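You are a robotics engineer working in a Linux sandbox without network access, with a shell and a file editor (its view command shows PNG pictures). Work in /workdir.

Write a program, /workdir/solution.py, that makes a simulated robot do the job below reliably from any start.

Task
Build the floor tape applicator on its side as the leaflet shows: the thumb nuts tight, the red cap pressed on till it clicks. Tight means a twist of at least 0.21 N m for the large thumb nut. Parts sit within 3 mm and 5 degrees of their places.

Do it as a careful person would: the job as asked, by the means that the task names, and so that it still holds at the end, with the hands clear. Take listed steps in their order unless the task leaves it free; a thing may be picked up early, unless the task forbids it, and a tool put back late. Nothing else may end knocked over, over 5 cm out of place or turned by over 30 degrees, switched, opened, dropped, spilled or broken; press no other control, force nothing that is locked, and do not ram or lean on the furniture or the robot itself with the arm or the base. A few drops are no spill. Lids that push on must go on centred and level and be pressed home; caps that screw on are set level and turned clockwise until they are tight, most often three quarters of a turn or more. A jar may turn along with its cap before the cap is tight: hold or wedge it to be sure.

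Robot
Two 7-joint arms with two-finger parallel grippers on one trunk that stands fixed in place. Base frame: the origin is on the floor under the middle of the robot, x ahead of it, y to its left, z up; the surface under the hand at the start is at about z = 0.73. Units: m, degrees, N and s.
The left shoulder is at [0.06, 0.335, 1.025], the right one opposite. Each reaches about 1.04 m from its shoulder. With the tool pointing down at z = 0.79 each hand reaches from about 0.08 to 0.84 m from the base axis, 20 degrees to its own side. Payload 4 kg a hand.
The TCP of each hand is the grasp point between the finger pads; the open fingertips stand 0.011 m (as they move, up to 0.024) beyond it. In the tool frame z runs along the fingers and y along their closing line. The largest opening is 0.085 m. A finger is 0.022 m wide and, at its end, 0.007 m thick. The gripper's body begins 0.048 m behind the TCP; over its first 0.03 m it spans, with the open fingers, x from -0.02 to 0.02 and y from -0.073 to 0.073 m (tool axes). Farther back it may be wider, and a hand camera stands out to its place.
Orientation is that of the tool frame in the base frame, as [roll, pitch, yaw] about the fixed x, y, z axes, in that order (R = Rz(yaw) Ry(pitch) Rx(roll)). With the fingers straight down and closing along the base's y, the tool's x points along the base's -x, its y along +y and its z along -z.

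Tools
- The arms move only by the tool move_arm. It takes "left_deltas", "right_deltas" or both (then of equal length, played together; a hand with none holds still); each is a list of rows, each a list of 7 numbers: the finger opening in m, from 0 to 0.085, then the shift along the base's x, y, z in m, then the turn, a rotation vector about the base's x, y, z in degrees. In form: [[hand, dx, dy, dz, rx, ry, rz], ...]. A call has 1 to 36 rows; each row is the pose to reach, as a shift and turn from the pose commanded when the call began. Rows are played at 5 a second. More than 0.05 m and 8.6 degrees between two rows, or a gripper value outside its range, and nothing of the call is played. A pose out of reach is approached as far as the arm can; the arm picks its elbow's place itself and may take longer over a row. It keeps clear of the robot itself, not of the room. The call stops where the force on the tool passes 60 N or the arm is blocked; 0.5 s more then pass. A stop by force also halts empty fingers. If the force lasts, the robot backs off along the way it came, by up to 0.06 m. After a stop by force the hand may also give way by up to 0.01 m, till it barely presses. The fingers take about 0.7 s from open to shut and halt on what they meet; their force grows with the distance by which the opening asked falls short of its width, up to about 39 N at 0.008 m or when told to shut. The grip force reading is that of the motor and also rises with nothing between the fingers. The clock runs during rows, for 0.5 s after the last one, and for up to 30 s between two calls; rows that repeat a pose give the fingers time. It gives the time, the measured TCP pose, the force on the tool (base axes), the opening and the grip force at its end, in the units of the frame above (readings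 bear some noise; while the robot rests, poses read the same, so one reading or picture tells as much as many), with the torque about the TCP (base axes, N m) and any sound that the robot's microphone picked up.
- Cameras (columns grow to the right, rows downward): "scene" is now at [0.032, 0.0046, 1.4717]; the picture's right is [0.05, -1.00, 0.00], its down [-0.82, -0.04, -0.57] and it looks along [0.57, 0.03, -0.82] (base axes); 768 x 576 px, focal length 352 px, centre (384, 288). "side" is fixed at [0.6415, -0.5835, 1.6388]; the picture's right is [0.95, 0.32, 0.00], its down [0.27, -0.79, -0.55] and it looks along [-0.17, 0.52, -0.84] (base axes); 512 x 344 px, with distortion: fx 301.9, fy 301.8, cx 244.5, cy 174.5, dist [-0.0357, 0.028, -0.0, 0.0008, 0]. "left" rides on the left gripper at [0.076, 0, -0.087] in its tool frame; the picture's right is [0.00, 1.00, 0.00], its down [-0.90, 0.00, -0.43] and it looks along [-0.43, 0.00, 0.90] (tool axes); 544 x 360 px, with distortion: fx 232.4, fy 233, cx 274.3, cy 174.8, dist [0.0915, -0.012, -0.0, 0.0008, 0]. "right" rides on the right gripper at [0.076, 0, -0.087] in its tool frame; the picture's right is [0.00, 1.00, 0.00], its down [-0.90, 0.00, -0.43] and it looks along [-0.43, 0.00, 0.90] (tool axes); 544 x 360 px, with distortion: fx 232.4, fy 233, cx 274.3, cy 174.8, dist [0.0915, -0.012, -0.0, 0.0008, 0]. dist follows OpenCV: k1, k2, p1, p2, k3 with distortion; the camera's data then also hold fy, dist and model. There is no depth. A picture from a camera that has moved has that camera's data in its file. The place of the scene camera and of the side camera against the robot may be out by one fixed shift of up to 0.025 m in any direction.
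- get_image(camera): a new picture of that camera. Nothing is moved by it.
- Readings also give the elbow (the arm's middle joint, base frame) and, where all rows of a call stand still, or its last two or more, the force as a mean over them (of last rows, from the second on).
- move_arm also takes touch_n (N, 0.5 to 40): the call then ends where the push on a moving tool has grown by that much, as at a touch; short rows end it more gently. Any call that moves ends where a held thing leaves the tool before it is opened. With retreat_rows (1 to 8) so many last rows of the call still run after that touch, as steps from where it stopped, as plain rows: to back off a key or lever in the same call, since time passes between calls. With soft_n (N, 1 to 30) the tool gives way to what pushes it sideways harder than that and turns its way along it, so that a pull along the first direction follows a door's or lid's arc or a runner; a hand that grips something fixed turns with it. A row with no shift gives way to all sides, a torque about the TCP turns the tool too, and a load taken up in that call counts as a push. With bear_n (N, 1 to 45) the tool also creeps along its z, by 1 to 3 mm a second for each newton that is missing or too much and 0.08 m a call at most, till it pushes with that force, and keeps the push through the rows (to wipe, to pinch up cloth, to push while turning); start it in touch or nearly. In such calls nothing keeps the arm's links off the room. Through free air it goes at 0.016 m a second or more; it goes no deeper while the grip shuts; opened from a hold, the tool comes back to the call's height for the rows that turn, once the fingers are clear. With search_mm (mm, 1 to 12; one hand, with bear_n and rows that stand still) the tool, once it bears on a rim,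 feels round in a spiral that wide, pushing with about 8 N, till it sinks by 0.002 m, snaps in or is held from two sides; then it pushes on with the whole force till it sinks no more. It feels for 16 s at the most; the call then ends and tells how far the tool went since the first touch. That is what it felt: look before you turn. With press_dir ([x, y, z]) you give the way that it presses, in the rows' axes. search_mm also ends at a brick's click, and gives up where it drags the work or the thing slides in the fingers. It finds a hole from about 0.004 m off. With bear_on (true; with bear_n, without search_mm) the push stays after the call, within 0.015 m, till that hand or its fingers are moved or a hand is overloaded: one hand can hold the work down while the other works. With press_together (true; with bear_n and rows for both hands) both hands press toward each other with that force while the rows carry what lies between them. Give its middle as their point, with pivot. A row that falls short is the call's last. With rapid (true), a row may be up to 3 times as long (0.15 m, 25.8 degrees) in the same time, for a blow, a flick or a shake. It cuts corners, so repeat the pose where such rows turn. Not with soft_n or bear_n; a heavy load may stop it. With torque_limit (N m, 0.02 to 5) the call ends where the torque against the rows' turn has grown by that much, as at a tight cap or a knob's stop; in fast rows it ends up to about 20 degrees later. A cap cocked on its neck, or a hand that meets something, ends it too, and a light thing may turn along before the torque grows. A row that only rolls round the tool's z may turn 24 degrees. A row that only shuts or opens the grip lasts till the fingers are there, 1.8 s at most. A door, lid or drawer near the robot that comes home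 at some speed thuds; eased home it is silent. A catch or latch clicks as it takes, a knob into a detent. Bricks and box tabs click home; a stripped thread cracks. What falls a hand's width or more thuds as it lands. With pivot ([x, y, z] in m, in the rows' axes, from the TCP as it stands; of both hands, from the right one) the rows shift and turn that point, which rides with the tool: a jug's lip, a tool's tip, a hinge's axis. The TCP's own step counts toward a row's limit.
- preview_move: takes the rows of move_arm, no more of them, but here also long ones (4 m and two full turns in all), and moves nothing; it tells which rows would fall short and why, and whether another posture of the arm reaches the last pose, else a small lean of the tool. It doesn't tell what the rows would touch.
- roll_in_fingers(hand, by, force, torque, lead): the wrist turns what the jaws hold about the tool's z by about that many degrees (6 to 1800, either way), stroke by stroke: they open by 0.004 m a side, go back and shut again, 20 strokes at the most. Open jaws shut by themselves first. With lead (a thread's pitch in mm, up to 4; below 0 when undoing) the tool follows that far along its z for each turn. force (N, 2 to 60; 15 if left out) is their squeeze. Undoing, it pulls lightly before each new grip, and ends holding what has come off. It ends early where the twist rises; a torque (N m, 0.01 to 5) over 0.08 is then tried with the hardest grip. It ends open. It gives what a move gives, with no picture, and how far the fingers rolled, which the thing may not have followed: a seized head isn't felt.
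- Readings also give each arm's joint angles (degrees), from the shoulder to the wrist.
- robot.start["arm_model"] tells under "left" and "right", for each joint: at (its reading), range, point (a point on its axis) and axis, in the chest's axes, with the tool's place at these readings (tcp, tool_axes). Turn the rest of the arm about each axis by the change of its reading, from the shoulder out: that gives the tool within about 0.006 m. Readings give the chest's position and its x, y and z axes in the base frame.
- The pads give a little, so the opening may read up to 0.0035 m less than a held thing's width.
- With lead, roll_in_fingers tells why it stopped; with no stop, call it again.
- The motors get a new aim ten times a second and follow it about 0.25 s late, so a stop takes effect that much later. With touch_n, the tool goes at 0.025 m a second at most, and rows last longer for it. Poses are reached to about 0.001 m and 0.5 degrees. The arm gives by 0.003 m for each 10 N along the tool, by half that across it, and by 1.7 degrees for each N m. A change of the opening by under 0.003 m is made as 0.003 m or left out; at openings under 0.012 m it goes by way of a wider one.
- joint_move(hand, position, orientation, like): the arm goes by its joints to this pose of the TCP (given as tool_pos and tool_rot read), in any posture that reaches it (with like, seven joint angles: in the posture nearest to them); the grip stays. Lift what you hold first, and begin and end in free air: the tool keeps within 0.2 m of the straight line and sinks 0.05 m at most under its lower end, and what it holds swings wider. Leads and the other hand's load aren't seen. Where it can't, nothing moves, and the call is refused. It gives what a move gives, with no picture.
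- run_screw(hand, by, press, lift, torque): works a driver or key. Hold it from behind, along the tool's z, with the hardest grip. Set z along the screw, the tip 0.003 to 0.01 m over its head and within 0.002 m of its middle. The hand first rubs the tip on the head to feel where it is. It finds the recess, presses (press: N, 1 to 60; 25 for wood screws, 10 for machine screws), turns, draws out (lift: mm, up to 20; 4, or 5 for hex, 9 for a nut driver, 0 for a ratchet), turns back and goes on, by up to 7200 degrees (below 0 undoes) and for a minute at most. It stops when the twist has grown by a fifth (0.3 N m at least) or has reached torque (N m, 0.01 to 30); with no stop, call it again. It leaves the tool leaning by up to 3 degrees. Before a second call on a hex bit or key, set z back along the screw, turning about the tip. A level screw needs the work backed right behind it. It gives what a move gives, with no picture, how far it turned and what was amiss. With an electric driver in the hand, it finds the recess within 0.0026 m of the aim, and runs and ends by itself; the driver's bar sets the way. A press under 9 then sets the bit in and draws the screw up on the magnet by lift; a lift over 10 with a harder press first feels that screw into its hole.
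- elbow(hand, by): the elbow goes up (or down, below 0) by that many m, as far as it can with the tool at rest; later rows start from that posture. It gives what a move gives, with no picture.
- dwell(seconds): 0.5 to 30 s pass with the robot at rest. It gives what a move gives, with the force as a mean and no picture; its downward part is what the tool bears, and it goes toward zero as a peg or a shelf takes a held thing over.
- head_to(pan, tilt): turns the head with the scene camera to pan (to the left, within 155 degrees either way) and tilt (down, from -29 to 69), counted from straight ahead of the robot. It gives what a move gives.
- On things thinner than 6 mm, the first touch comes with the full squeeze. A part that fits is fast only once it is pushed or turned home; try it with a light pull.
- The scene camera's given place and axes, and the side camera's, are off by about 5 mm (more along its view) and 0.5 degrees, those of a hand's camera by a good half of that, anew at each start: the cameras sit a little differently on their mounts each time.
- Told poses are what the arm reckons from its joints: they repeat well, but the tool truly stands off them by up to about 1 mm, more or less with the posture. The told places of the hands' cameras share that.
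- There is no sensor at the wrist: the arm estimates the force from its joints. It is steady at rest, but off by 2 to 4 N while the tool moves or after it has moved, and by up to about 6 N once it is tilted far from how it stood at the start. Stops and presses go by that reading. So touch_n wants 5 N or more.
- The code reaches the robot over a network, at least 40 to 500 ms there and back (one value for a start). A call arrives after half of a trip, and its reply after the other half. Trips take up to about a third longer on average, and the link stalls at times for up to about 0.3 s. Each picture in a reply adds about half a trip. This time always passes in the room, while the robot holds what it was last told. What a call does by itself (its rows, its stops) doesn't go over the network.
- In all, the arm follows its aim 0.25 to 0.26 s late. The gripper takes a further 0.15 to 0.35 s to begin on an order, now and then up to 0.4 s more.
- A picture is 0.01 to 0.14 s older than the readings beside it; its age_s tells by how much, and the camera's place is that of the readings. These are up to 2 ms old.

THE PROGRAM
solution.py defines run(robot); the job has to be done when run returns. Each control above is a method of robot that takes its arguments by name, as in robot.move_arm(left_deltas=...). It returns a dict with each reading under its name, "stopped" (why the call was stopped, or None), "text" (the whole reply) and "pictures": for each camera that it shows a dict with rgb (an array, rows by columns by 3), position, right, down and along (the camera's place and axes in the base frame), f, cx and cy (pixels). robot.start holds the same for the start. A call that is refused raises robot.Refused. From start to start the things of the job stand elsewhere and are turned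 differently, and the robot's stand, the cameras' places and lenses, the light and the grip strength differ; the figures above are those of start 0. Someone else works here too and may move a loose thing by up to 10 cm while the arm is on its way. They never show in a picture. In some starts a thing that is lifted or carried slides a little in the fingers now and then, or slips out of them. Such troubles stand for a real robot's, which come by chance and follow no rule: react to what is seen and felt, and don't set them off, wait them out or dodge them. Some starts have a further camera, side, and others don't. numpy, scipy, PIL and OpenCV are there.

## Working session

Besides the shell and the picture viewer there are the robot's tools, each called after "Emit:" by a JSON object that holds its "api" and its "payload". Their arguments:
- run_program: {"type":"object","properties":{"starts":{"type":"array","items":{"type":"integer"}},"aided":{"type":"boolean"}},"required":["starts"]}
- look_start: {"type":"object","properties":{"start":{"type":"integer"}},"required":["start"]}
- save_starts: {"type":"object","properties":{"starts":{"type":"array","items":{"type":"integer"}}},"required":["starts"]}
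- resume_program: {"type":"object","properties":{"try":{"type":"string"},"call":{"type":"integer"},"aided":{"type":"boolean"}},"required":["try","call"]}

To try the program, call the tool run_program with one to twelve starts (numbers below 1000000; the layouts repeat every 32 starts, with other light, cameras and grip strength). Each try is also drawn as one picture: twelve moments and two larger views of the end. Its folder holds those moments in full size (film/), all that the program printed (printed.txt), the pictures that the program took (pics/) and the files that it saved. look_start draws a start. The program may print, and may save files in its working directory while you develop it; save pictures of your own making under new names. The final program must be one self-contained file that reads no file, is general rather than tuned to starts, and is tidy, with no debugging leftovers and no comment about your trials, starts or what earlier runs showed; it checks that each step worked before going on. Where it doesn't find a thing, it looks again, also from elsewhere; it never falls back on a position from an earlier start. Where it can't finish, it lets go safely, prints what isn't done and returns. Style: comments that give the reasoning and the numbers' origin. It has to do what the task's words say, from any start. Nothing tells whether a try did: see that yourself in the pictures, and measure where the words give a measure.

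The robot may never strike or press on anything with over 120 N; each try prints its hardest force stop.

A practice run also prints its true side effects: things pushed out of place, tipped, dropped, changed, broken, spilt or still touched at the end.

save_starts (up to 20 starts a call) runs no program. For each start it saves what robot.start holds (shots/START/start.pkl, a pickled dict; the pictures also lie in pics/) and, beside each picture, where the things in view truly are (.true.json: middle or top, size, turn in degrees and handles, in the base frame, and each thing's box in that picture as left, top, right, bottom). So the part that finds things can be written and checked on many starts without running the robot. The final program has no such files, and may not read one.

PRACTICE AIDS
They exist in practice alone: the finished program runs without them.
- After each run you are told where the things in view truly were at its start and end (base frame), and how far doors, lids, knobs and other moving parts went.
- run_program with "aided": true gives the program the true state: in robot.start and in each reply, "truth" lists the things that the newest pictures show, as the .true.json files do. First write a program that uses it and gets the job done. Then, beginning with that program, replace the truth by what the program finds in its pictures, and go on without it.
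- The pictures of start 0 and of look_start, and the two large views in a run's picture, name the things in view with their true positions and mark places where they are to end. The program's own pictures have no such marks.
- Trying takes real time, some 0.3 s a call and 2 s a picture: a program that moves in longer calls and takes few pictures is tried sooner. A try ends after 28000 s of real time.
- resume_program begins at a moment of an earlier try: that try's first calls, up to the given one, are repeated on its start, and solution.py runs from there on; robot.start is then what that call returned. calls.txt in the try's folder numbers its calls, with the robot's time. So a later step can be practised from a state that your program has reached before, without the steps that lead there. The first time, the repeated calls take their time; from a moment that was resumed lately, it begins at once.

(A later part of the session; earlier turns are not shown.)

```bash
cd /workdir && cat src/f_plan.py
```

```text
# ----------------------------------------------------------------------------------------------------------------------
# Choosing a grip
# ----------------------------------------------------------------------------------------------------------------------

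# In mm and the part's axes: the point midway between the pads, how far the fingertips reach past it, the width there,
# the heights between which the pads find hold, the height that the fingers must keep above, the hand's yaw, the play
# between each open finger and the part (four times what the pictures may err by), what it costs to choose this grip,
# and by how much all this is rolled about the part's x.
Grip = namedtuple("Grip", "point depth width low high ledge yaw play cost roll", defaults=(-999, 0, 6, 0, 0))
GRIPS = {
    DISC: [Grip((0, 0, 13), 7, 21, 4, 20, 5.5)],
    GUIDE: [Grip((0, 0, 61), 12, 22, 0, 74), Grip((0, 0, 37), 12, 22, 0, 74, cost=2)],
    WHEEL: [Grip((0, 0, 8), 6, 58, 3, 13)],
    TAPE: [Grip((0, 46, 41), 9.5, 19.7, 0, 50)],  # by its wall, as the roll is wider than the hand opens
    SPACER: [Grip((0, 0, 31), 10, 18, 0, 42), Grip((0, 0, 38), 6, 18, 0, 42, cost=2)],
    HUB: [Grip((0, 0, 42), 6, 22.6, 34, 49, 35.5)],
    PRESSURE: [Grip((0, 0, 52), 11, 50, 11, 63)],
    # Best as near its weight as the flats allow, and with its grip out of the camera's way.
    HANDLE: [Grip((x, 0, 61), 12, 28, 0, 74, yaw=yaw, cost=cost + yaw / 120)
             for x, cost in ((25, 0), (5, 2)) for yaw in (0, 180)],
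    # Between the rollers and between the sticks that it lies on; failing that, on the other two bars.
    FRAME: [Grip((u, v, 4), 8, 28.4, 0, 8, yaw=yaw + back, cost=cost) for back in (0, 180) for u, v, yaw, cost in
            ((62, -1.4, -1.3, 0), (50, 97.1, -2.7, 0), (-5, 50, 95.7, 3), (137.5, 45.5, -49.4, 3))],
    WASHER: [Grip((0, 0, 1), 4, 21.5, 0, 2)],
    NUT: [Grip((0, 0, 8), 6, 29, 2, 14)],
    CAP: [Grip((0, 0, 8), 6, 20, 0, 13.7)]}
# Grips only for a toppled part: the handle from end to end of its block or by its grip, the hub round its drum.
RIGHTING_GRIPS = {HANDLE: [Grip((16, 0, 68.5), 7, 60, 54, 74, yaw=yaw, cost=1) for yaw in (90, 270)]
                  + [Grip((x, 0, 37), 10, 32.6, 27, 47, yaw=yaw, cost=x / 80, roll=roll)
                     for x in (68, 95) for yaw in (0, 180) for roll in (-90, 0, 90)],
                  HUB: [Grip((0, 0, 14), 8, 74, 0, 30, cost=1)]}
MAKESHIFTS = ((0, 6, 0), (3, 6, 1.5), (0, 3, 1.5), (4, 3, 2.5), (8, 3, 3.5))  # where room is short: less depth, play, cost
# The hand's pitch against the part. A right angle moves a part as it lies, and more turns one over that is on its head.
PITCHES = (0, -12, 12, -24, 24, -36, -48, -60, 36, -90, 90, 125, -140)
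OVER_ALL = 0.135  # above the mat: clear of the longest stud with a nut on its end
# part: as the bench knows it; body: the same, turned to suit the hand; held: the part in tool axes.
Plan = namedtuple("Plan", "cost arm grip pitch part body held goal")
Push = namedtuple("Push", "cost arm start end R drags")


def hand_for(body, held):
    """The hand's pose that brings the held part to where the body is."""
    R = body.R @ held.R.T
    return body.p - R @ held.p, R


def in_hand(body, p, R):
    return Body(body.shape, (body.p - p) @ R, R.T @ body.R)


def from_hand(held, p, R):
    return Body(held.shape, p + R @ held.p, R @ held.R)


def grip_axes(grip, pitch):
    return turn([grip.roll, 0, 0]) @ tool_axes(grip.yaw, pitch)


def grip_line(grip):
    """Points in the part's axes, midway between the places where the pads can find hold."""
    heights = np.linspace(grip.low, grip.high, 40) - grip.point[2]
    return (grip.point + heights[:, None] * turn([grip.roll, 0, 0])[:, 2]) * MM


def hand_corners(p, R, opening):
    corners = np.vstack([grid(*box.T).reshape(-1, 3) for box in gripper_boxes(opening)])
    return p + np.vstack([corners, corners * [1, -1, 1]]) @ R.T


def lowest_corner(R, opening):
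    """From the TCP to the point midway between the pads' lowest corners, or between their ends if these are level."""
    return R @ [-0.011 * np.sign(round(R[2, 0], 1)), 0, fingertip(opening)]


def lookalikes(body, flips=True):
    """The body in all turns that make no difference to it, beginning with its y level."""
    ways = [EYE, turn([180, 0, 0])][:1 + (flips and body.shape in ALIKE_BOTH_WAYS_UP)]
    level, yaws = heading(np.cross(UP, body.axis) @ body.R) - 90, range(0, 360, 15)
    if body.shape in (HANDLE, FRAME):
        level, yaws = 0, [0]
    bodies = [body.moved(0, body.R @ spin(level) @ way @ spin(yaw) @ body.R.T) for way in ways for yaw in yaws]
    return [body for body in bodies if len(ways) == 1 or body.axis[2] > -0.5]


def points_near(bodies, p, reach=0.3):
    points = np.vstack([np.zeros((0, 3))] + [body.surface() for body in bodies])
    return points[length((points - p)[:, :2]) < reach]


def along_pads(R):
    """The way up that keeps a part between the pads, as long as it takes to rise by 1."""
    way = UP - R[2, 1] * R[:, 1]
    return way / way[2]


class Planner:
    """Rates poses of the hand. Costs are about 1 for a thing worth avoiding and infinite for what can't be done."""

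    def __init__(self, bench):
        self.bench = bench

    def floor_gap(self, p, R, width):
        corners = hand_corners(p, R, width)
        return (corners[:, 2] - self.bench.floor(corners, 0.003)).min()

    def ease(self, arm, p, R):
        """The cost of a pose to the arm. The hand keeps off the wall, the trunk and the other hand's resting place."""
        strain, wrist = arm.strain(p, R), p - HAND * R[:, 2]
        other = arm.rest_pose()[0] * [1, -1, 1]
        if (strain > 1 or self.bench.off_wall(np.array([p, wrist])).min() < WALL_ROOM - 0.02 or length(wrist[:2]) < 0.17
                or min(length((p - other)[:2]), length((wrist - other)[:2])) < 0.25):
            return np.inf
        # A pose within 80 mm and 22 degrees of one that the arm fell short of is better left alone.
        missed = sum(length((p - q)[:2]) < 0.08 and (R * axes).sum() > 2.85 for q, axes in arm.missed)
        return 2 * strain ** 2 + 0.5 * strain + 3 * missed

    @staticmethod
    def room(points, p, R, opening):
        """The cost of what stands near the hand on its way down."""
        points = points[length(nearest_on(points, p, p - HAND * R[:, 2]) - points) < 0.13]
        gap = 1.0
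        for height in (0, 0.015, 0.035, 0.06, 0.085):
            points = points[points[:, 2] > p[2] + height - 0.045]
            gap = min(gap, clearance(points, p + height * along_pads(R), R, opening))
            if gap < 0.0015:
                return np.inf
        return 2 * ramp(gap, 0.014, 0.0015) ** 2

    @staticmethod
    def tried(p, R, refused):
        """The cost of a pose for being like those that have failed."""
        return sum(1.5 * ramp(abs(R[:, 1] @ axes[:, 1]), 0.7, 0.95) for place, axes in refused if length(place - p) < 0.03)

    def lies_flat(self, part):
        """Whether this is a washer on the floor or on the rig, where the fingertips can't reach past it."""
        return part.shape is WASHER and abs(part.axis[2]) > 0.97 and (
            part.middle[2] - self.bench.floor(part.middle) < 0.005 or self.bench.sunk(part, -0.004 * UP) > 0.2)

    def hold(self, part, grip, pitch, flat=False):
        """The part in tool axes for this grip, with the hand raised off the floor, and the cost of a shallow hold."""
        width, R = grip.width * MM, part.R @ grip_axes(grip, pitch)
        p = part.point(np.array(grip.point) * MM) - (fingertip(width) - grip.depth * MM) * R[:, 2]
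        if flat:
            # The pads' ends are too blunt for a flat washer. Their corners take it, with the hand pitched by half a
            # right angle and the corners under its middle.
            p = part.middle - MM * UP - lowest_corner(R, width)
            return in_hand(part, p, R), 0 if 0.62 < abs(R[2, 0]) < 0.8 else np.inf

        def under_ledge():
            return max(0, grip.ledge * MM - part.local(hand_corners(p, R, width))[:, 2].min())

        p = p + under_ledge() * part.axis
        p = p + max(0, 0.0015 - self.floor_gap(p, R, width)) * along_pads(R)
        line = (part.point(grip_line(grip)) - p) @ R
        height = grip.high - grip.low
        touching = height * ((abs(line[:, 0]) < 0.009) & (abs(line[:, 2] - fingertip(width) + 0.0185) < 0.0185)).mean()
        if touching < min(4, 0.6 * height) or under_ledge() > MM:
            return in_hand(part, p, R), np.inf
        return in_hand(part, p, R), 2 * ramp(touching, min(height, 11), 0)

    def taking(self, arm, part, grip, pitch, points, refused, limit):
        """The cheapest way to take the part at this pitch: (cost, the part as turned for it, the part in tool axes)."""
        best, flat = (limit, None, None), self.lies_flat(part)
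        points = points[points[:, 2] > part.middle[2] + 0.002] if flat else points
        for body in lookalikes(part):
            R = body.R @ grip_axes(grip, pitch)
            if R[2, 2] > -0.3 or abs(R[2, 1]) > 0.65:
                continue
            held, cost = self.hold(body, grip, pitch, flat)
            p = hand_for(body, held)[0]
            cost += 3 * abs(R[2, 1]) + 3 * ramp(R[2, 2], -0.65, -0.3) + abs(arm.unwound(p, R) - arm.yaw) / 1000
            cost += self.tried(p, R, refused)
            cost += self.ease(arm, p, R) if cost < best[0] else 0
            if cost < best[0]:
                cost += self.room(points, p, R, (grip.width + 2 * grip.play) * MM)
                best = min(best, (cost, body, held), key=lambda way: way[0])
        return best

    def release_height(self, goal, held, width):
        """How far above the goal the hand has to let go: the stud must keep off the palm, the fingertips off what lies
        under the part."""
        stack = [body for body in self.bench.rig() if self.under(body, goal)]
        points, (p, R), height = points_near(stack, goal.p, 0.12), hand_for(goal, held), 0.0
        while height < 0.06:
            gap = min(self.floor_gap(p + height * UP, R, width), *(clearance(points, p + height * UP, R, opening)
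                                                                   for opening in (width, width + 0.008)))
            if gap > 0.0008:
                break
            height += 0.0015 - gap
        return height

    @staticmethod
    def under(body, goal):
        return body.shape in (BASE, FRAME) or length((body.middle - goal.p)[:2]) < 0.003

    def placing(self, arm, held, width, goals, part=None):
        """The cheapest of the goals for a part that is held so: (cost, goal). Goals come with costs of their own."""
        best = (np.inf, None)
        for own, place in goals:
            points = points_near([body for body in self.bench.bodies(but=part) if not self.under(body, place)], place.p)
            inward = unit(at_height(self.bench.base.middle - place.p, 0))
            for goal in lookalikes(place, flips=False):
                p, R = hand_for(goal, held)
                if R[2, 2] > -0.3 or abs(R[2, 1]) > 0.3:
                    continue
                # With the camera toward the rig's middle, the picture shows most of it.
                cost = own + 0.15 * (1 - R[:, 0] @ inward) + abs(arm.unwound(p, R) - arm.yaw) / 1000
                stud = goal.p[2] - self.bench.mat_z > 0.011 and abs(goal.axis[2]) > 0.99
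                cost += max(self.ease(arm, p, R), self.ease(arm, p + stud * (self.bench.mat_z + OVER_ALL - goal.p[2]) * UP, R))
                if cost < best[0]:
                    drop = self.release_height(goal, held, width)
                    cost += self.room(points, p + drop * UP, R, width + 0.008)
                    # A flat part may slide down a long stud, while the cap is to be set on its short one.
                    most = 0.012 if not stud else {DISC: 0.042, WHEEL: 0.042, CAP: 0.003, NUT: 0.004}.get(goal.shape, 0.012)
                    best = min(best, (np.inf if drop > most else cost + drop / 0.08, goal), key=lambda way: way[0])
        return best

    def plan(self, arms, parts, goals, refused, limit=np.inf, more_grips=()):
        """The cheapest way for one of the arms to bring one of the parts to one of the goals."""
        best = Plan(limit, *[None] * 7)
        points = {part: points_near(self.bench.bodies(but=part), part.middle) for part in parts}
        for (less, play, extra), pitch, part, arm in product(MAKESHIFTS, PITCHES, parts, arms):
            for grip in (*GRIPS[part.shape], *more_grips) if part.shape is not TAPE or not pitch else ():
                grip = grip._replace(depth=grip.depth - less, play=play)
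                cost = extra + grip.cost + min(abs(pitch), 180 - abs(pitch)) % 90 / 40
                cost += 0.2 * arm.parked + 0.3 * length(part.middle - arm.shoulder)
                if cost > best.cost:
                    continue
                take, body, held = self.taking(arm, part, grip, pitch, points[part], refused, best.cost - cost)
                if body:
                    place, goal = self.placing(arm, held, grip.width * MM, goals, part)
                    if cost + take + place < best.cost:
                        best = Plan(cost + take + place, arm, grip, pitch, part, body, held, goal)
        return best if best.arm else None

    def shifts_to_room(self, part, points):
        """The straight ways along the floor that are open to a part, with costs that fall with the room it gains."""
        bench, own, plan, sunk = self.bench, part.surface()[::5], cKDTree(points[:, :2]), self.bench.sunk(part)
        for angle in range(0, 360, 20):
            for far in np.arange(0.01, 0.095, 0.01):
                shift = far * spin(angle)[:, 0]
                if not bench.within_work(part.middle + 1.5 * shift) or bench.sunk(part, shift) > sunk + 0.02:
                    break
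                gaps = np.minimum(plan.query((own + shift)[:, :2])[0], 0.07)
                if far > 0.015:
                    yield 10 - 70 * (gaps.min() + gaps.mean()) + 10 * far, shift

    def pushing(self, arms, part, refused):
        """For a part that can't be gripped: the best way to slide it toward more room with the shut fingers.

        They push it from behind or, where they can't get behind it, bear on its top and drag it.
        """
        own, points = part.surface(), points_near(self.bench.bodies(but=part), part.middle, 0.4)
        low, top = own[:, 2].min(), own[:, 2].max()
        best = Push(np.inf, *[None] * 5)
        for cost, shift in sorted(self.shifts_to_room(part, points), key=lambda way: way[0]):
            for drags, pitch, yaw in product((False, True), (0, -25, 25, -45), (0, 90, 180, 270)):
                R = tool_axes(heading(shift) + yaw, pitch)
                start = at_height(part.middle, low + min(0.004, (top - low) / 2)) - lowest_corner(R, 0)
                ease, arm = min(((self.ease(arm, start, R), arm) for arm in arms), key=lambda pair: pair[0])
                total = cost + ease + abs(pitch) / 40 + 1.5 * drags + self.tried(start, R, refused)
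                if total < best.cost and (drags or top - low > 0.005):
                    while clearance(own, start, R, 0) < (0 if drags else 0.003):
                        start = start + MM * (UP if drags else -unit(shift))
                    total += max(self.room(points, start + share * shift, R, 0) for share in np.linspace(0, 1, 5))
                    best = min(best, Push(total, arm, start, start + shift, R, drags), key=lambda push: push.cost)
        return best if best.arm else None

    def retaking(self, arms, lying, part):
        """The cost of taking the part up again to stand it, once it is laid down so."""
        points = points_near(self.bench.bodies(but=part), lying.middle)
        grips = GRIPS[part.shape] + RIGHTING_GRIPS.get(part.shape, [])
        return min(self.taking(arm, lying, grip, pitch, points, [], np.inf)[0]
                   for arm, pitch, grip in product(arms, (-48, -60), grips) if not grip.roll)

    def spare_places(self, arms, shape, part=None):
        """Goals on bare mat near the rig, where a part can be stood up or left for the other hand.

        One that is on its head, or lies awkwardly, can be put there on its side first, with its top toward the robot.
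        """
        bench, (cells, bare) = self.bench, self.bench.bare

        def index(points):
            steps = np.round((points - cells[0, 0])[..., :2] / CELL).astype(int)
            return tuple(np.moveaxis(np.clip(steps, 0, np.array(bare.shape) - 1), -1, 0))

        empty = np.ones(bare.shape, bool)
        empty[index(points_near(bench.bodies(but=part), bench.base.middle, 0.7))] = False
        # The bare patches look 10 mm smaller than they are, as things hide the ground round them.
        free = np.minimum(ndimage.distance_transform_edt(bare) * CELL + 0.01, ndimage.distance_transform_edt(empty) * CELL)
        ways = [spin(yaw) for yaw in range(0, 360, 360 if shape not in (HANDLE, FRAME) else 45)]
        if part is not None and part.axis[2] < 0.7 and shape not in (DISC, FRAME, WASHER):
            lying = turn([0, 90, 0]) @ spin(90 * np.sign(part.R[2, 1]))
            ways += [spin(yaw) @ lying for yaw in range(90, 271, 45)]
        spots, goals = cells[::8, ::8].reshape(-1, 3), []
        for R in ways:
            skin = (shape.skin[::1 + len(shape.skin) // 150, :3] - shape.middle) @ R.T
            room = free[index(spots[:, None] + skin)].min(1)
            cost = np.where(room > 0.014, 2 * ramp(room, 0.07, 0.014) + 3 * length((spots - bench.base.middle)[:, :2]), np.inf)
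            for _ in range(3):
                if np.isfinite(cost.min()):
                    spot = spots[cost.argmin()]
                    goal = bench.settled(Body(shape, spot - R @ shape.middle, R))
                    later = 4 + self.retaking(arms, goal, part) if R[2, 2] < 0.5 else 0
                    goals.append((later + ramp(room[cost.argmin()], 0.04, 0.014), goal))
                    cost[length(spots - spot) < 0.1] = np.inf
        return [(own, goal) for own, goal in goals if np.isfinite(own)]
```

```bash
cd /workdir && cat src/g_job.py
```

```text
# ----------------------------------------------------------------------------------------------------------------------
# The job
# ----------------------------------------------------------------------------------------------------------------------

# The leaflet's steps 2 to 8, in order: the part, its stud, and its underside above the mat in mm, which is the sum of
# what lies under it. In step 1 the base frame is laid down, studs up, as it already lies.
Step = namedtuple("Step", "shape stud seat")
STEPS = [Step(DISC, "S", 12), Step(GUIDE, "G", 12), Step(WHEEL, "A", 12),
         Step(TAPE, "S", 16), Step(SPACER, "A", 28),
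         Step(HUB, "S", 36), Step(WHEEL, "A", 70),
         Step(HANDLE, "H", 12), Step(PRESSURE, "P", 12),
         Step(FRAME, "A", 86),
         Step(WASHER, "A", 94), Step(WASHER, "P", 94), Step(WASHER, "H", 94),
         Step(CAP, "S", 94), Step(NUT, "A", 96), Step(NUT, "P", 96), Step(NUT, "H", 96)]
FREE_TRAVEL = {NUT: 0.008, CAP: 0.002}  # how far above their seats these meet the thread or the catch
LEAD = 0.00125  # an M8 thread's pitch
TIGHT = 0.33  # N m: the 0.21 asked for, and twice the scatter of a mean of three readings


def seat_of(step):
    """The part at its place, in the base frame's axes. The handle's second hole goes on the pin L."""
    toward_pin = heading(np.subtract(STUDS["L"], STUDS["H"]))
    return Body(step.shape, np.array([*STUDS[step.stud][:2], step.seat]) * MM, spin(toward_pin * (step.shape is HANDLE)))


class Job:
    def __init__(self, robot):
        self.robot = robot
        self.arms = [Arm(robot, "left"), Arm(robot, "right")]
        self.bench = self.planner = None
        self.held, self.width = None, 0.0  # the part in the working hand, in tool axes, and its width between the pads
        self.grip = self.gripped = self.taken_from = None
        self.sweeps = 0  # searches of half the table that the step may still make
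        self.lost_at = None  # where a part left the hand that has not been seen since

    # Getting about ----------------------------------------------------------------------------------------------------

    def safe_height(self, R):
        """The TCP's height at which the hand and what it holds pass over everything on the mat."""
        points = hand_corners(0, R, 0) if self.held is None else np.vstack([hand_corners(0, R, 0), self.held.surface() @ R.T])
        tops = [body.surface()[:, 2].max() + 0.02 for body in self.bench.loose]  # a fallen part may lie on the studs
        return max([self.bench.mat_z + OVER_ALL, *tops]) - points[:, 2].min()

    def rise(self, height=None):
        """Goes straight up, and leans toward the shoulder only after the first 40 mm, if the arm is too short."""
        arm, height = self.arm, height or self.safe_height(self.arm.R)
        if height - arm.p[2] > 0.002:
            top = at_height(arm.p, height)
            if arm.strain(top, arm.R) > 1 and arm.joints(top, arm.R)[1] > 0.7:
                arm.go(at_height(arm.p, min(height, arm.p[2] + 0.04)))
                top = arm.within_reach(top, arm.R)[0]
            arm.go(top, step=0.03)

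    def travel(self, arm, p, R, opening=None):
        """Goes over the top of everything to above the pose, with the other arm out of the way."""
        if arm is not self.arm:
            self.park()
            self.arm = arm
        height = max(self.safe_height(arm.R), self.safe_height(R))
        self.rise(height)
        p = at_height(p, max(p[2], height))
        arm.go(*(arm.within_reach(p, R) if arm.strain(p, R) > 1 else (p, R)), opening)

    def park(self):
        if not self.arm.parked:
            self.travel(self.arm, *self.arm.rest_pose(), FULL_OPEN)
            self.arm.parked = True

    def look_from(self, arm, offset, yaw, pitch=0, centre=None):
        """A picture from a place relative to the rig's middle on the mat. y and yaw count toward the arm's own side."""
        centre = at_height(self.bench.base.middle if centre is None else centre, self.bench.mat_z)
        R = tool_axes(yaw * arm.side, pitch)
        self.travel(arm, *arm.within_reach(centre + np.array(offset) * [1, arm.side, 1], R), FULL_OPEN)
        return arm.look()

    # Looking round ----------------------------------------------------------------------------------------------------

    def find_rig(self):
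        """A first, rough place for the base frame, from the head camera."""
        cells = cells_round(np.array([0.55, 0, 0.73 + MAT_THICKNESS]), (0.35, 0.6))
        for pan, tilt in ((0, 55), (25, 50), (-25, 50), (0, 40), (0, 68)):
            self.robot.head_to(pan=pan, tilt=tilt)
            base = find_base([View(self.robot.get_image(camera="scene")["pictures"]["scene"], Camera())], cells)
            if base:
                self.bench = Bench(base)
                self.planner = Planner(self.bench)
                return
        raise Trouble("the base frame is nowhere to be seen")

    def calibrate(self, arm):
        """Turning the hand shows the camera's sideways error, pitching it the error along the fingers."""
        bench = self.bench
        for height in (0.18, 0.21, 0.16):
            views = [self.look_from(arm, (0, -0.03, height + 0.04), 90)]
            bench.base = find_base(views, cells_round(at_height(bench.base.middle, bench.mat_z), 0.25)) or bench.base
            views += [self.look_from(arm, (0, 0, height), yaw, pitch) for yaw, pitch in ((90, 22), (90, -20), (180, 0), (270, 0))]
            base, score = calibrate(arm.camera, views, bench.base)
            if score > 0.7:
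                bench.base = base
                bench.learn_mat_colour(views)
                return views
        raise Trouble(f"the {arm.name} camera can't be calibrated")

    def sweep(self, arm, further=0.0):
        """Overlapping pictures of the arm's half of the table, from three sides."""
        return [self.look_from(arm, (x * (1 + 5 * further), y + further, 0.21), yaw) for x, y, yaw in
                ((0.09, 0.18, 270), (0.09, 0.34, 270), (0.04, 0.34, 180), (-0.02, 0.34, 90), (-0.02, 0.18, 90))]

    def survey(self):
        views, heights = [], []
        for arm in self.arms:
            views += self.calibrate(arm)
            heights.append(self.bench.base.p[2])
            self.bench.mat_z = np.mean(heights)
            views += self.sweep(arm)
        self.bench.map_table(views)
        self.take_stock(views, self.bench.whole_table())
        self.bench.add_bare_places()

    def take_stock(self, views, cells, fallen=False):
        """Looks for each part that is neither on the rig nor known to lie somewhere. Returns whether all are known."""
        bench, complete = self.bench, True
        for shape in RESTS:
            known = [body.shape for body in bench.loose + bench.mounted].count(shape)
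            missing = [step.shape for step in STEPS].count(shape) - known
            complete &= all(bench.add_found(shape, views, cells, fallen) for _ in range(missing))
        return complete

    def handiest_arm(self, p):
        """The arm that best reaches a place with its fingers straight down."""
        return min(self.arms, key=lambda arm: arm.strain(p, tool_axes(arm.middle_yaw(p))) + 0.3 * arm.parked
                   + min(self.planner.ease(arm, p, tool_axes(arm.middle_yaw(p))), 9))

    def look_round(self, near):
        """Looks for what has fallen or been moved near a place: from three sides, and if need be from three more."""
        bench, views = self.bench, []
        for centre, yaws in ((near, (-110, 0, 110)), ((near + bench.base.middle) / 2, (125, 55, -55))):
            arm = self.handiest_arm(at_height(centre, bench.mat_z + 0.21))
            for yaw in arm.side * arm.middle_yaw(centre) + np.array(yaws):
                # The camera looks back under the hand, and has the place in its middle from 50 mm further out.
                views.append(self.look_from(arm, 0.21 * UP - 0.05 * spin(yaw)[:, 0], yaw, centre=centre))
            if length((centre - bench.base.middle)[:2]) < 0.16:
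                bench.track(views)
            bench.refresh(views, near, 0.15)
            if self.take_stock(views, cells_round(at_height(near, bench.mat_z), 0.24), fallen=True):
                return

    def parts_like(self, shape):
        """The loose parts of this kind. If none is known, both arms look all over the table, and then further out."""
        bench = self.bench
        while not any(body.shape is shape for body in bench.loose):
            if not self.sweeps:
                raise Lost(f"no {shape.name} is to be found")
            self.sweeps -= 1
            arm = self.arm if self.sweeps % 2 else next(arm for arm in self.arms if arm is not self.arm)
            views = [self.look_from(arm, (0, 0, 0.22), yaw) for yaw in (90, 180, 270)]
            bench.track(views)
            views += self.sweep(arm, 0.08 * (self.sweeps // 2 % 2))
            bench.refresh(views, bench.base.middle, 1.0)
            self.take_stock(views, bench.whole_table(), fallen=True)
        return [body for body in bench.loose if body.shape is shape]

    # Taking a part ----------------------------------------------------------------------------------------------------

    def choose(self, step, refused):
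        """A plan straight to the stud or, where that is much worse, to a spare place. Returns it and which it is."""
        bench, planner, parts = self.bench, self.planner, self.parts_like(step.shape)
        goal = bench.base.carry(seat_of(step)).moved(FREE_TRAVEL.get(step.shape, 0) * UP)
        # One that lies on the rig or against it goes first, before it is in the way.
        rig = cKDTree(points_near(bench.rig(), bench.base.middle)[:, :2])
        parts = [part for part in parts if rig.query(part.surface()[:, :2])[0].min() < 0.025] or parts
        plan = planner.plan(self.arms, parts, [(0, goal)], refused)
        for part in parts if not plan or plan.cost > 4 else ():
            places = planner.spare_places(self.arms, step.shape, part)
            spare = planner.plan(self.arms, [part], places, refused, plan.cost - 2 if plan else np.inf,
                                 RIGHTING_GRIPS.get(step.shape, ()))
            if spare:
                return spare, False
        if not plan:
            self.nudge(parts[0], refused)
            raise Trouble(f"there was no room to grip the {step.shape.name}")
        return plan, True

    def nudge(self, part, refused):
        """Slides a part toward more room with the shut fingers, if a look from nearby bears out that it is there."""
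        bench = self.bench
        self.look_round(part.middle)
        same = [body for body in bench.loose if body.shape is part.shape and length(body.middle - part.middle) < 0.006]
        for part in same[:1]:
            push = self.planner.pushing(self.arms, part, refused)
            if not push:
                bench.loose.remove(part)
                bench.doubted.append(part)  # it may be something else
                return
            _, arm, start, end, R, drags = push
            self.travel(arm, start, R, 0.0)
            self.forget(part)
            refused.append((start, R))
            arm.go(start + 0.03 * UP, R, step=0.02)
            touched = arm.go(start, step=0.004, touch_n=8)
            if drags:
                arm.bear([(arm.p, R)] * 8 + arm.way(arm.p + end - start, R, 0.004), 8)
            elif not touched:
                arm.go(end, step=0.004, touch_n=12)
                arm.go(arm.p + 0.003 * unit(start - end))

    def forget(self, part):
        """For a part that is about to be touched: if anything goes wrong, it has to be looked for anew."""
        self.bench.loose.remove(part)
        self.lost_at = part.middle

    def fetch(self, step, refused):
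        """Takes the step's part so that it can go on its stud, standing it up or handing it over on the way if need be."""
        aim = view = None
        for _ in range(12):
            plan, direct = self.choose(step, refused)
            p, R = hand_for(plan.body, plan.held)
            if view and plan.arm is self.arm and length(plan.part.middle - aim) < 0.02:
                self.take(plan, view, refused)
                if direct:
                    return plan.goal
                self.set_down(plan.goal)
                view = None
            else:
                self.travel(plan.arm, p, R, min(plan.grip.width * MM + 0.03, FULL_OPEN))
                aim, view, known = plan.part.middle, plan.arm.look(), len(self.bench.loose)
                self.bench.refresh([view], aim, 0.14)
                if len(self.bench.loose) < known:
                    self.look_round(aim)
                    view = None
                    if not any(length(body.middle - aim) < 0.1 for body in self.bench.loose if body.shape is step.shape):
                        self.bench.doubted.append(plan.part)
        raise Trouble(f"the {step.shape.name} doesn't stay where it was seen")

    def take(self, plan, view, refused):
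        arm, bench, name = plan.arm, self.bench, plan.part.shape.name
        width, (p, R) = plan.grip.width * MM, hand_for(plan.body, plan.held)
        opening, up = min(width + 2 * plan.grip.play * MM, FULL_OPEN), along_pads(R)
        if length(turn_vector(R @ arm.R.T)) > 8 or length((p - arm.p)[:2]) > 0.025:
            self.travel(arm, p, R)
        # A last look from just above, as it may have been moved meanwhile.
        over = plan.body.surface()[:, 2].max() + 0.012 - hand_corners(p, R, width)[:, 2].min()
        self.forget(plan.part)
        if length((p - bench.base.middle)[:2]) < 0.2:
            arm.go(p + up * (arm.p[2] - p[2]), R, opening)  # among the studs it has to come straight down
        arm.go(p + over * up, R, opening, step=0.03)
        refused.append((p, R))  # until the grip has worked
        close = arm.look()
        for views in ([close], [view, close]):
            body, score = bench.measure(plan.body, views, bench.bodies())
            # The hand's shadow dulls the colours, so less is asked of this picture.
            if score < FOUND - 0.2 or length(body.middle - plan.body.middle) > 0.007 or body.axis @ plan.body.axis < 0.9:
                raise Trouble(f"the {name} isn't where it was")
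        flat = self.planner.lies_flat(plan.part)
        if flat:
            body = body.moved(0, turn(swing(body.axis, plan.body.axis)))
        p, R = hand_for(body, self.planner.hold(body, plan.grip, plan.pitch, flat)[0])
        arm.go(p + (over - 0.008) * up, R)
        if arm.go(p + flat * 0.001 * UP, step=0.004, touch_n=8) and not flat:
            if arm.p[2] - p[2] > 0.002:
                raise Trouble(f"a finger met something beside the {name}")
            arm.go(p + 0.001 * up)
        if flat:
            arm.send([(arm.p, arm.R)] * 8, bear_n=10, press_dir=[0, 0, -1])
            arm.opening = 0.0
            shut_at = arm.bear([(arm.p, arm.R)] * 7, 10)
            body = body.moved((shut_at[2] - p[2]) * UP)  # the touch tells its height better than the pictures
< truncated lines 271-358 >
...base.carry(Body(goal.shape, base.local(goal.p), base.R.T @ goal.R))
        if angle_between(before.axis, self.held.axis) > 6 or length(before.p - self.held.p) > 0.008:
            cost, goal = self.planner.placing(arm, self.held, self.width, [(0, goal)])
            if np.isinf(cost):
                raise Trouble(f"the {step.shape.name} has slid too far in the fingers")
        return goal

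    def bring_over(self, step, goal):
        """Brings the part to 3 mm over the stud's end, correcting its aim till a look no longer changes that much.

        Returns the goal as last seen and the height of the stud's end above it.
        """
        arm, close = self.arm, False
        for _ in range(8):
            p, R = hand_for(goal, self.held)
            tip = self.bench.base.p[2] + STUDS[step.stud][2] * MM - goal.p[2]
            if length((p - arm.p)[:2]) > 0.02 or length(turn_vector(R @ arm.R.T)) > 10:
                self.travel(arm, p, R)
                close = False
            elif close and length(p + (tip + 0.006) * UP - arm.p) < 0.004:
                arm.go(p + (tip + 0.003) * UP, R, step=0.002)
                return goal, tip
            else:
                arm.go(p + (tip + 0.006) * UP, R, step=0.005)
                close = True
            goal = self.aim(step, goal)
        raise Trouble(f"the {step.shape.name} doesn't keep still over its stud")

    def put_on(self, step, goal):
        arm = self.arm
        for _ in range(5):
            goal, tip = self.bring_over(step, goal)
            # The stud's tapered end leads a part in from 1.5 mm beside it. A stop within 3 mm of the end is a miss.
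            depth = min(0.007, tip - 0.002)
            short = self.lower(goal, tip - depth, 0.001, 7)
            on = short is None or depth - short > 0.003 or step.shape is TAPE
            if not on and depth - short < -0.0012:
                # It hangs lower in the fingers than the picture told, and the aim rests on that height.
                self.held = in_hand(self.part_in_hand().moved((depth - short) * UP), arm.p, arm.R)
            elif not on:
                low = arm.bear([(arm.p, arm.R)] * 3, 7, search_mm=3)
                on = hand_for(goal, self.held)[0][2] + tip - low[2] > 0.0035
                goal = goal.moved(at_height(self.part_in_hand().p - goal.p, 0) * on)
            if on and self.slide_down(goal, tip):
                self.let_go()
                return
            arm.go(arm.p + (goal.p[2] + tip + 0.006 - self.part_in_hand().p[2]) * UP, step=0.005)
        raise Trouble(f"the {step.shape.name} doesn't go on its stud")

    def slide_down(self, goal, tip):
        """Takes the part down its stud, freeing it as long as that gains ground. Returns whether to let go of it."""
        home = self.lower_home(goal)
        if goal.shape is WASHER:
            # One that misses the stud turns between the pads under less force than can be felt. On the stud its hole
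            # lets it tilt by 31 degrees at most, and if it binds there it slides down once it is let go.
            before, sunk = self.held, goal.p[2] + tip - self.part_in_hand().p[2]
            self.measure_held(self.arm.look())
            tilt, self.held = angle_between(self.held.axis, before.axis), before
            return sunk > 0.005 and tilt < 36
        height = np.inf
        while not home and self.arm.p[2] < height - 0.004:
            height = self.arm.p[2]
            self.jiggle(goal)
            goal = goal.moved(at_height(self.part_in_hand().p - goal.p, 0))
            home = self.lower_home(goal)
        return home

    def jiggle(self, goal):
        """Circles by 1 mm under a light push. The handle is turned to and fro too, for its second hole to find the pin."""
        arm, rows = self.arm, []
        for angle in range(0, 721, 40):
            about = spin(3.5 * np.sin(np.radians(angle / 2)) * (goal.shape is HANDLE))
            circle = (spin(angle)[:, 0] - EYE[0] * (angle % 720 == 0)) * MM
            rows.append((goal.p + about @ (arm.p - goal.p) + circle, about @ arm.R))
        arm.bear(rows, 8)

    def on_stud(self, step, views):
        """Looks for the step's part along its stud. Returns the best match in the base frame's axes, and its score."""
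        bench = self.bench
        seat, rig = bench.base.carry(seat_of(step)), bench.rig()
        masks = [view.unexplained([body for body in rig if body.shape in STUD_SHAPES.values()]) for view in views]
        shifts = np.arange(0, STUDS[step.stud][2] - step.seat, 2)[:, None] * MM * UP
        hung = seat.moved(shifts[likeness(views, masks, seat, shifts).argmax()])
        play = 5 if step.shape is TAPE else 1 if step.shape in (WASHER, FRAME) else 0.5  # of its bore on the stud
        fits = []
        for guess, slack, doubt in ((seat, 0.5, 0), (seat, 3, 0.05), (hung, 4, 0.1)):
            body, edges = fit(views, guess, (play, play, slack, 0, 0, 2 * (step.shape is HANDLE)), others=rig)
            fits.append((in_hand(body, bench.base.p, bench.base.R), edges + likeness(views, masks, body)[0] - doubt))
        return max(fits, key=lambda result: result[1])

    def look_at_seat(self, step, leeway, expected=True):
        """The step's part on its stud (None if it isn't there), and whether it is down to so far over its seat.

        One picture that clearly shows it where it is expected will do. All else is judged from more sides together.
        """
        arm, bench, seat, views = self.arm, self.bench, seat_of(step), []
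        beside = 0.0035 if step.shape is TAPE else 0.0025  # the hub's tapered end will centre the roll
        for yaw in (None, 120, 240):
            views.append(arm.look() if yaw is None else self.look_from(arm, (0, 0, 0.19), yaw, centre=bench.base.point(seat.p)))
            bench.track(views, [bench.base.carry(seat)])
            body, score = self.on_stud(step, views)
            score += 0.25 * (step.shape is SPACER)  # steel on a white wheel has little contrast
            sure = score > FOUND if len(views) == 3 else expected and score > FOUND + 0.2
            if sure and length((body.p - seat.p)[:2]) < beside and body.p[2] - seat.p[2] < leeway:
                return body, True
        return body if score > FOUND else None, False

    def check_seat(self, step, expected):
        """Counts the part as mounted if it is down on its seat; a nut or the cap need only be on the stud's end."""
        body, seated = self.look_at_seat(step, 0.003 + 1.4 * FREE_TRAVEL.get(step.shape, 0), expected)
        if body is None:
            raise Trouble(f"the {step.shape.name} isn't on its stud")
        self.lost_at = None
        if not seated:
            self.bench.loose.append(self.bench.base.carry(body))
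            raise Trouble(f"the {step.shape.name} isn't down on its seat")
        self.bench.mounted.append(body if step.shape in FREE_TRAVEL else seat_of(step))

    # Making fast ------------------------------------------------------------------------------------------------------

    def over_stud(self, step, height):
        return self.bench.base.point(np.array([*STUDS[step.stud][:2], height]) * MM)

    def takes_twist(self, zero):
        """Turns the nut on in small steps and never back, as the hand springs back after a stop by torque.

        Returns whether it got tight. Single readings scatter by up to 0.1 N m, and each step adds 0.045 N m. A weak
        grip slips at 0.3 to 0.45 N m, and then shows that much over many steps.
        """
        arm, twists, reached = self.arm, [], 0
        for _ in range(24):
            pose = arm.p, spin(-3) @ arm.R
            arm.send([pose] * 3, pressing=True)
            arm.assume(*pose)  # the next step counts from what it was told, not from where the twist has let it get
            twists.append(arm.read("wrist_torque")[2] - zero)
            reached += len(twists) > 2 and np.mean(twists[-3:]) > TIGHT
            if reached == 2:
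                return True
            if len(twists) >= 8 and np.mean(twists[-5:]) < 0.1:
                return False
        return np.mean(twists[-12:]) > 0.26

    def tighten(self, step):
        """Turns the nut clockwise in strokes of 260 degrees, the most that the last joint allows, till it is tight."""
        bench, arm, width = self.bench, self.handiest_arm(self.over_stud(step, 160)), 0.029
        # The fingertips stay 3 mm over the nut's seat, so that the pads hold it over all of its way down.
        height = step.seat + 3 + fingertip(width) / MM
        start = arm.middle_yaw(self.over_stud(step, height)) + 130
        self.travel(arm, self.over_stud(step, height), tool_axes(start), width + 0.012)
        idle = []  # readings of the twist with open fingers, for its bias
        for _ in range(16):  # the thread is 6 turns long
            idle.append(arm.read("wrist_torque")[2])
            # A grip beside the nut's axis drags the rig, so the rig is measured before each stroke.
            bench.track([arm.look()])
            p = self.over_stud(step, height)
            if length((p - arm.p)[:2]) > 0.005:
                self.travel(arm, p, tool_axes(start))
                continue
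            if arm.go(p, step=0.004, touch_n=10):
                raise Trouble("a finger met something beside the nut")
            idle.append(arm.read("wrist_torque")[2])
            if not width - 0.005 < arm.grip(0.0) < width + 0.003:
                raise Trouble(f"the nut on {step.stud} isn't between the fingers")
            tight = False
            while arm.yaw > start - 245 and not tight:
                yaws = np.arange(arm.yaw, start - 261, -10)
                if arm.send([(p - (start - yaw) / 360 * LEAD * UP, tool_axes(yaw)) for yaw in yaws], torque_limit=0.24):
                    if arm.yaw < start - 200:
                        break  # too near the joint's stop to go on in steps
                    tight = self.takes_twist(np.mean(idle))
            arm.grip(width + 0.012)
            if tight:
                return
            idle.append(arm.read("wrist_torque")[2])
            arm.send([(p, tool_axes(yaw)) for yaw in np.linspace(arm.yaw, start, 16)])
        raise Trouble(f"the nut on {step.stud} doesn't get tight")

    def press_cap(self, step):
        """Presses on the cap with shut fingers, ever harder till it clicks. A push fit takes up to 45 N."""
        arm = self.handiest_arm(self.over_stud(step, 160))
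        top = step.seat + CAP_HEIGHT + fingertip(0) / MM
        self.travel(arm, self.over_stud(step, top + 20), tool_axes(arm.middle_yaw(self.over_stud(step, top)) + 60), 0.0)
        clicks = arm.clicks
        for force in (28, 45, 45):
            self.bench.track([arm.look()])
            arm.go(self.over_stud(step, top + 12))
            arm.go(self.over_stud(step, top - 1), step=0.002, touch_n=6)
            arm.bear([(arm.p, arm.R)] * 10, force)
            if arm.clicks > clicks:
                return
            arm.go(self.over_stud(step, top + 20))
        if not any(arm.clicks for arm in self.arms):
            print("No click was heard from the cap, though it took the full push.")

    def make_fast(self, step):
        (self.tighten if step.shape is NUT else self.press_cap)(step)
        self.rise()
        self.arm.grip(0.05)
        self.bench.mounted.pop()
        body, home = self.look_at_seat(step, 0.0025)
        self.bench.mounted.append(body or seat_of(step))
        if not home:
            raise Trouble(f"the {step.shape.name} on {step.stud} isn't home")

    # The whole --------------------------------------------------------------------------------------------------------

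    def recover(self):
        """Gets the hand empty and up in free air. What it still holds is put on bare mat, or else where it came from."""
        arm = self.arm
        if self.holding():
            self.rise()
            goals = self.planner.spare_places(self.arms, self.held.shape) or [(0, self.taken_from)]
            cost, goal = self.planner.placing(arm, self.held, self.width, goals)
            if np.isfinite(cost):
                self.set_down(goal)
            else:
                self.lay_down(min((goal.middle for _, goal in goals), key=lambda p: length(p - arm.shoulder)))
        elif self.held is not None:
            self.lost_at, self.held = self.part_in_hand().middle, None
        if arm.opening == 0:
            arm.grip(min(float(arm.read("finger_gap")) + 0.01, FULL_OPEN))
        self.rise()

    def lay_down(self, spot):
        """Lowers the held part as it hangs, and leaves it to be found again."""
        arm = self.arm
        self.travel(arm, arm.p + at_height(spot - self.part_in_hand().middle, 0), arm.R)
        lowest = self.part_in_hand().surface()[:, 2].min()
        arm.go(arm.p - (lowest - self.bench.floor(spot) + 0.005) * UP, step=0.004, touch_n=7)
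        self.let_go()

    def do(self, number, step):
        """Does one step, going on from whatever state a mishap leaves."""
        bench, refused, checked = self.bench, [], False
        bench.doubted, self.sweeps = [], 6
        for _ in range(14):
            try:
                self.recover()
                if self.lost_at is not None:
                    if not checked and length((self.lost_at - bench.base.carry(seat_of(step)).middle)[:2]) < 0.03:
                        checked = True
                        self.check_seat(step, expected=False)  # it may have fallen onto its stud
                    else:
                        near, self.lost_at = self.lost_at, None
                        self.look_round(near)
                if len(bench.mounted) <= number:
                    checked = False
                    self.put_on(step, self.fetch(step, refused))
                    self.rise()
                    checked = True
                    self.check_seat(step, expected=True)
                if step.shape in FREE_TRAVEL:
                    self.make_fast(step)
                return
            except Trouble as trouble:
                print(f"{step.shape.name} on {step.stud}: {trouble}")
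        raise Lost(f"the {step.shape.name} couldn't be put on {step.stud}")

    def run(self):
        done = 0
        try:
            for arm in self.arms:
                arm.unfold()
            self.find_rig()
            self.survey()
            for step in STEPS:
                self.do(done, step)
                done += 1
        except Exception as trouble:  # whatever it is, the hands must not be left in the work
            print(f"Stopped: {trouble}. Not done: " + ", ".join(f"{s.shape.name} on {s.stud}" for s in STEPS[done:]))
        else:
            print("The applicator is built.")
        for action in (self.recover, self.park) if self.bench else ():
            try:
                action()
            except Trouble as trouble:
                print(f"While withdrawing: {trouble}")


def run(robot):
    Job(robot).run()
```

```bash
cd /workdir && sed -n 268,362p src/g_job.py
```

```text
            arm.opening = 0.0
            shut_at = arm.bear([(arm.p, arm.R)] * 7, 10)
            body = body.moved((shut_at[2] - p[2]) * UP)  # the touch tells its height better than the pictures
        else:
            arm.grip(0.0)
            shut_at = arm.p
        gap = float(arm.read("finger_gap"))
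        if not width - 0.005 < gap < width + 0.003:  # the pads give by up to 3.5 mm
            arm.grip(max(opening, min(gap + 0.006, FULL_OPEN)))
            raise Trouble(f"the fingers shut to {gap / MM:.0f} mm on the {name}")
        refused.pop()
        self.held = self.gripped = in_hand(body, shut_at, arm.R)
        self.grip, self.width, self.taken_from, self.lost_at = plan.grip, width, body, None
        arm.go(arm.p + 0.012 * UP, step=0.004)

    def holding(self):
        return self.held is not None and abs(self.arm.read("finger_gap") - self.width) < 0.006

    def part_in_hand(self):
        return from_hand(self.held, self.arm.p, self.arm.R)

    def measure_held(self, view):
        """Fits the part in the fingers. The pads fix it across their faces; along them it may have slid or turned."""
        arm, body, grip = self.arm, self.part_in_hand(), self.grip
        if not self.holding():
            raise Trouble(f"the {body.shape.name} has slipped out")
        # The tape roll and the side frame are held beside their weight, and droop.
        droop, twist = (4 if body.shape in (TAPE, FRAME) else 0.7), 1.5 * (body.shape in (HANDLE, FRAME))
        pivot = body.point(np.array(grip.point) * MM)
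        mask = view.unexplained(self.bench.bodies(), body)

        def judged(guess, slack, doubt):
            guess, edges = fit([view], guess, slack, axes=arm.R, about=pivot)
            on_pads = ((guess.point(grip_line(grip)) - arm.p) @ arm.R[:, 2]).min() < fingertip(self.width) + MM
            return guess, (edges + likeness([view], [mask], guess)[0]) * on_pads - doubt

        # One picture tells distance poorly. So the part is taken to sit as it was gripped or last seen, unless it fits
        # clearly better when slid the way that its weight pulls, or far better when moved in any other way.
        fits = [judged(guess, (1.5, 0.5, 0.3, droop, 1, twist), doubt)
                for guess, doubt in ((body, 0), (from_hand(self.gripped, arm.p, arm.R), 0.1))]
        for sideways, doubt in ((0, 0.15), (12, 0.4)):
            shifts = grid(np.arange(-sideways, sideways + 1, 2), [0], np.arange(-6, 17, 2)).reshape(-1, 3) * MM @ arm.R.T
            guesses = []
            for angle in range(-48, 49, 8):
                turned = body.moved(0, turn(angle * arm.R[:, 1]), pivot)
                scores = likeness([view], [mask], turned, shifts) - 3 * length(shifts)
                guesses.append((scores.max() - abs(angle) / 800, angle, turned.moved(shifts[scores.argmax()])))
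            for _, angle, guess in [(0, 0, body)] + sorted(guesses, key=lambda guess: -guess[0])[:3]:
                fits.append(judged(guess, (0.3 + sideways / 3, 0.5, 4, droop, 8, twist), doubt + abs(angle) / 250))
        best, score = max(fits, key=lambda result: result[1])
        self.held = in_hand(best if score > 0.6 else fits[0][0], arm.p, arm.R)
        return score

    def lower(self, goal, height, step, force):
        """Takes the held part down to so far above the goal. Returns how far above that a touch stopped it, or None."""
        p, R = hand_for(goal, self.held)
        if self.arm.go(p + height * UP, R, step=step, touch_n=force):
            return self.arm.p[2] - p[2] - height
        return None

    def lower_home(self, goal):
        """Down to the goal, or as near as the hand gets, by feel over the last 4 mm. Returns whether it got there."""
        drop = self.planner.release_height(goal, self.held, self.width)
        if self.part_in_hand().p[2] - goal.p[2] < drop + 0.006 or self.lower(goal, drop + 0.004, 0.005, 10) is None:
            self.lower(goal, drop or -0.0015, 0.001, 6)
        return self.part_in_hand().p[2] - goal.p[2] < drop + 0.0045

    def let_go(self):
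        self.lost_at, self.held = self.part_in_hand().middle, None
        self.arm.grip(min(self.width + 0.008, FULL_OPEN))

    def set_down(self, goal):
        p, R = hand_for(goal, self.held)
        self.travel(self.arm, p, R)
        self.arm.go(p + 0.03 * UP, R, step=0.03)
        self.measure_held(self.arm.look())
        self.lower_home(goal)
        self.let_go()
        self.bench.loose.append(goal)
        self.lost_at = None
        self.rise()

    # Putting it on ----------------------------------------------------------------------------------------------------

    def aim(self, step, goal):
        """Looks at the part and the rig in one picture, so that the camera's errors cancel. Returns the goal anew."""
        bench, arm = self.bench, self.arm
        view, before, base = arm.look(), self.held, bench.base
        self.measure_held(view)
        bench.track([view], [self.part_in_hand()])
        goal = bench.base.carry(Body(goal.shape, base.local(goal.p), base.R.T @ goal.R))
        if angle_between(before.axis, self.held.axis) > 6 or length(before.p - self.held.p) > 0.008:
            cost, goal = self.planner.placing(arm, self.held, self.width, [(0, goal)])
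            if np.isinf(cost):
                raise Trouble(f"the {step.shape.name} has slid too far in the fingers")
```

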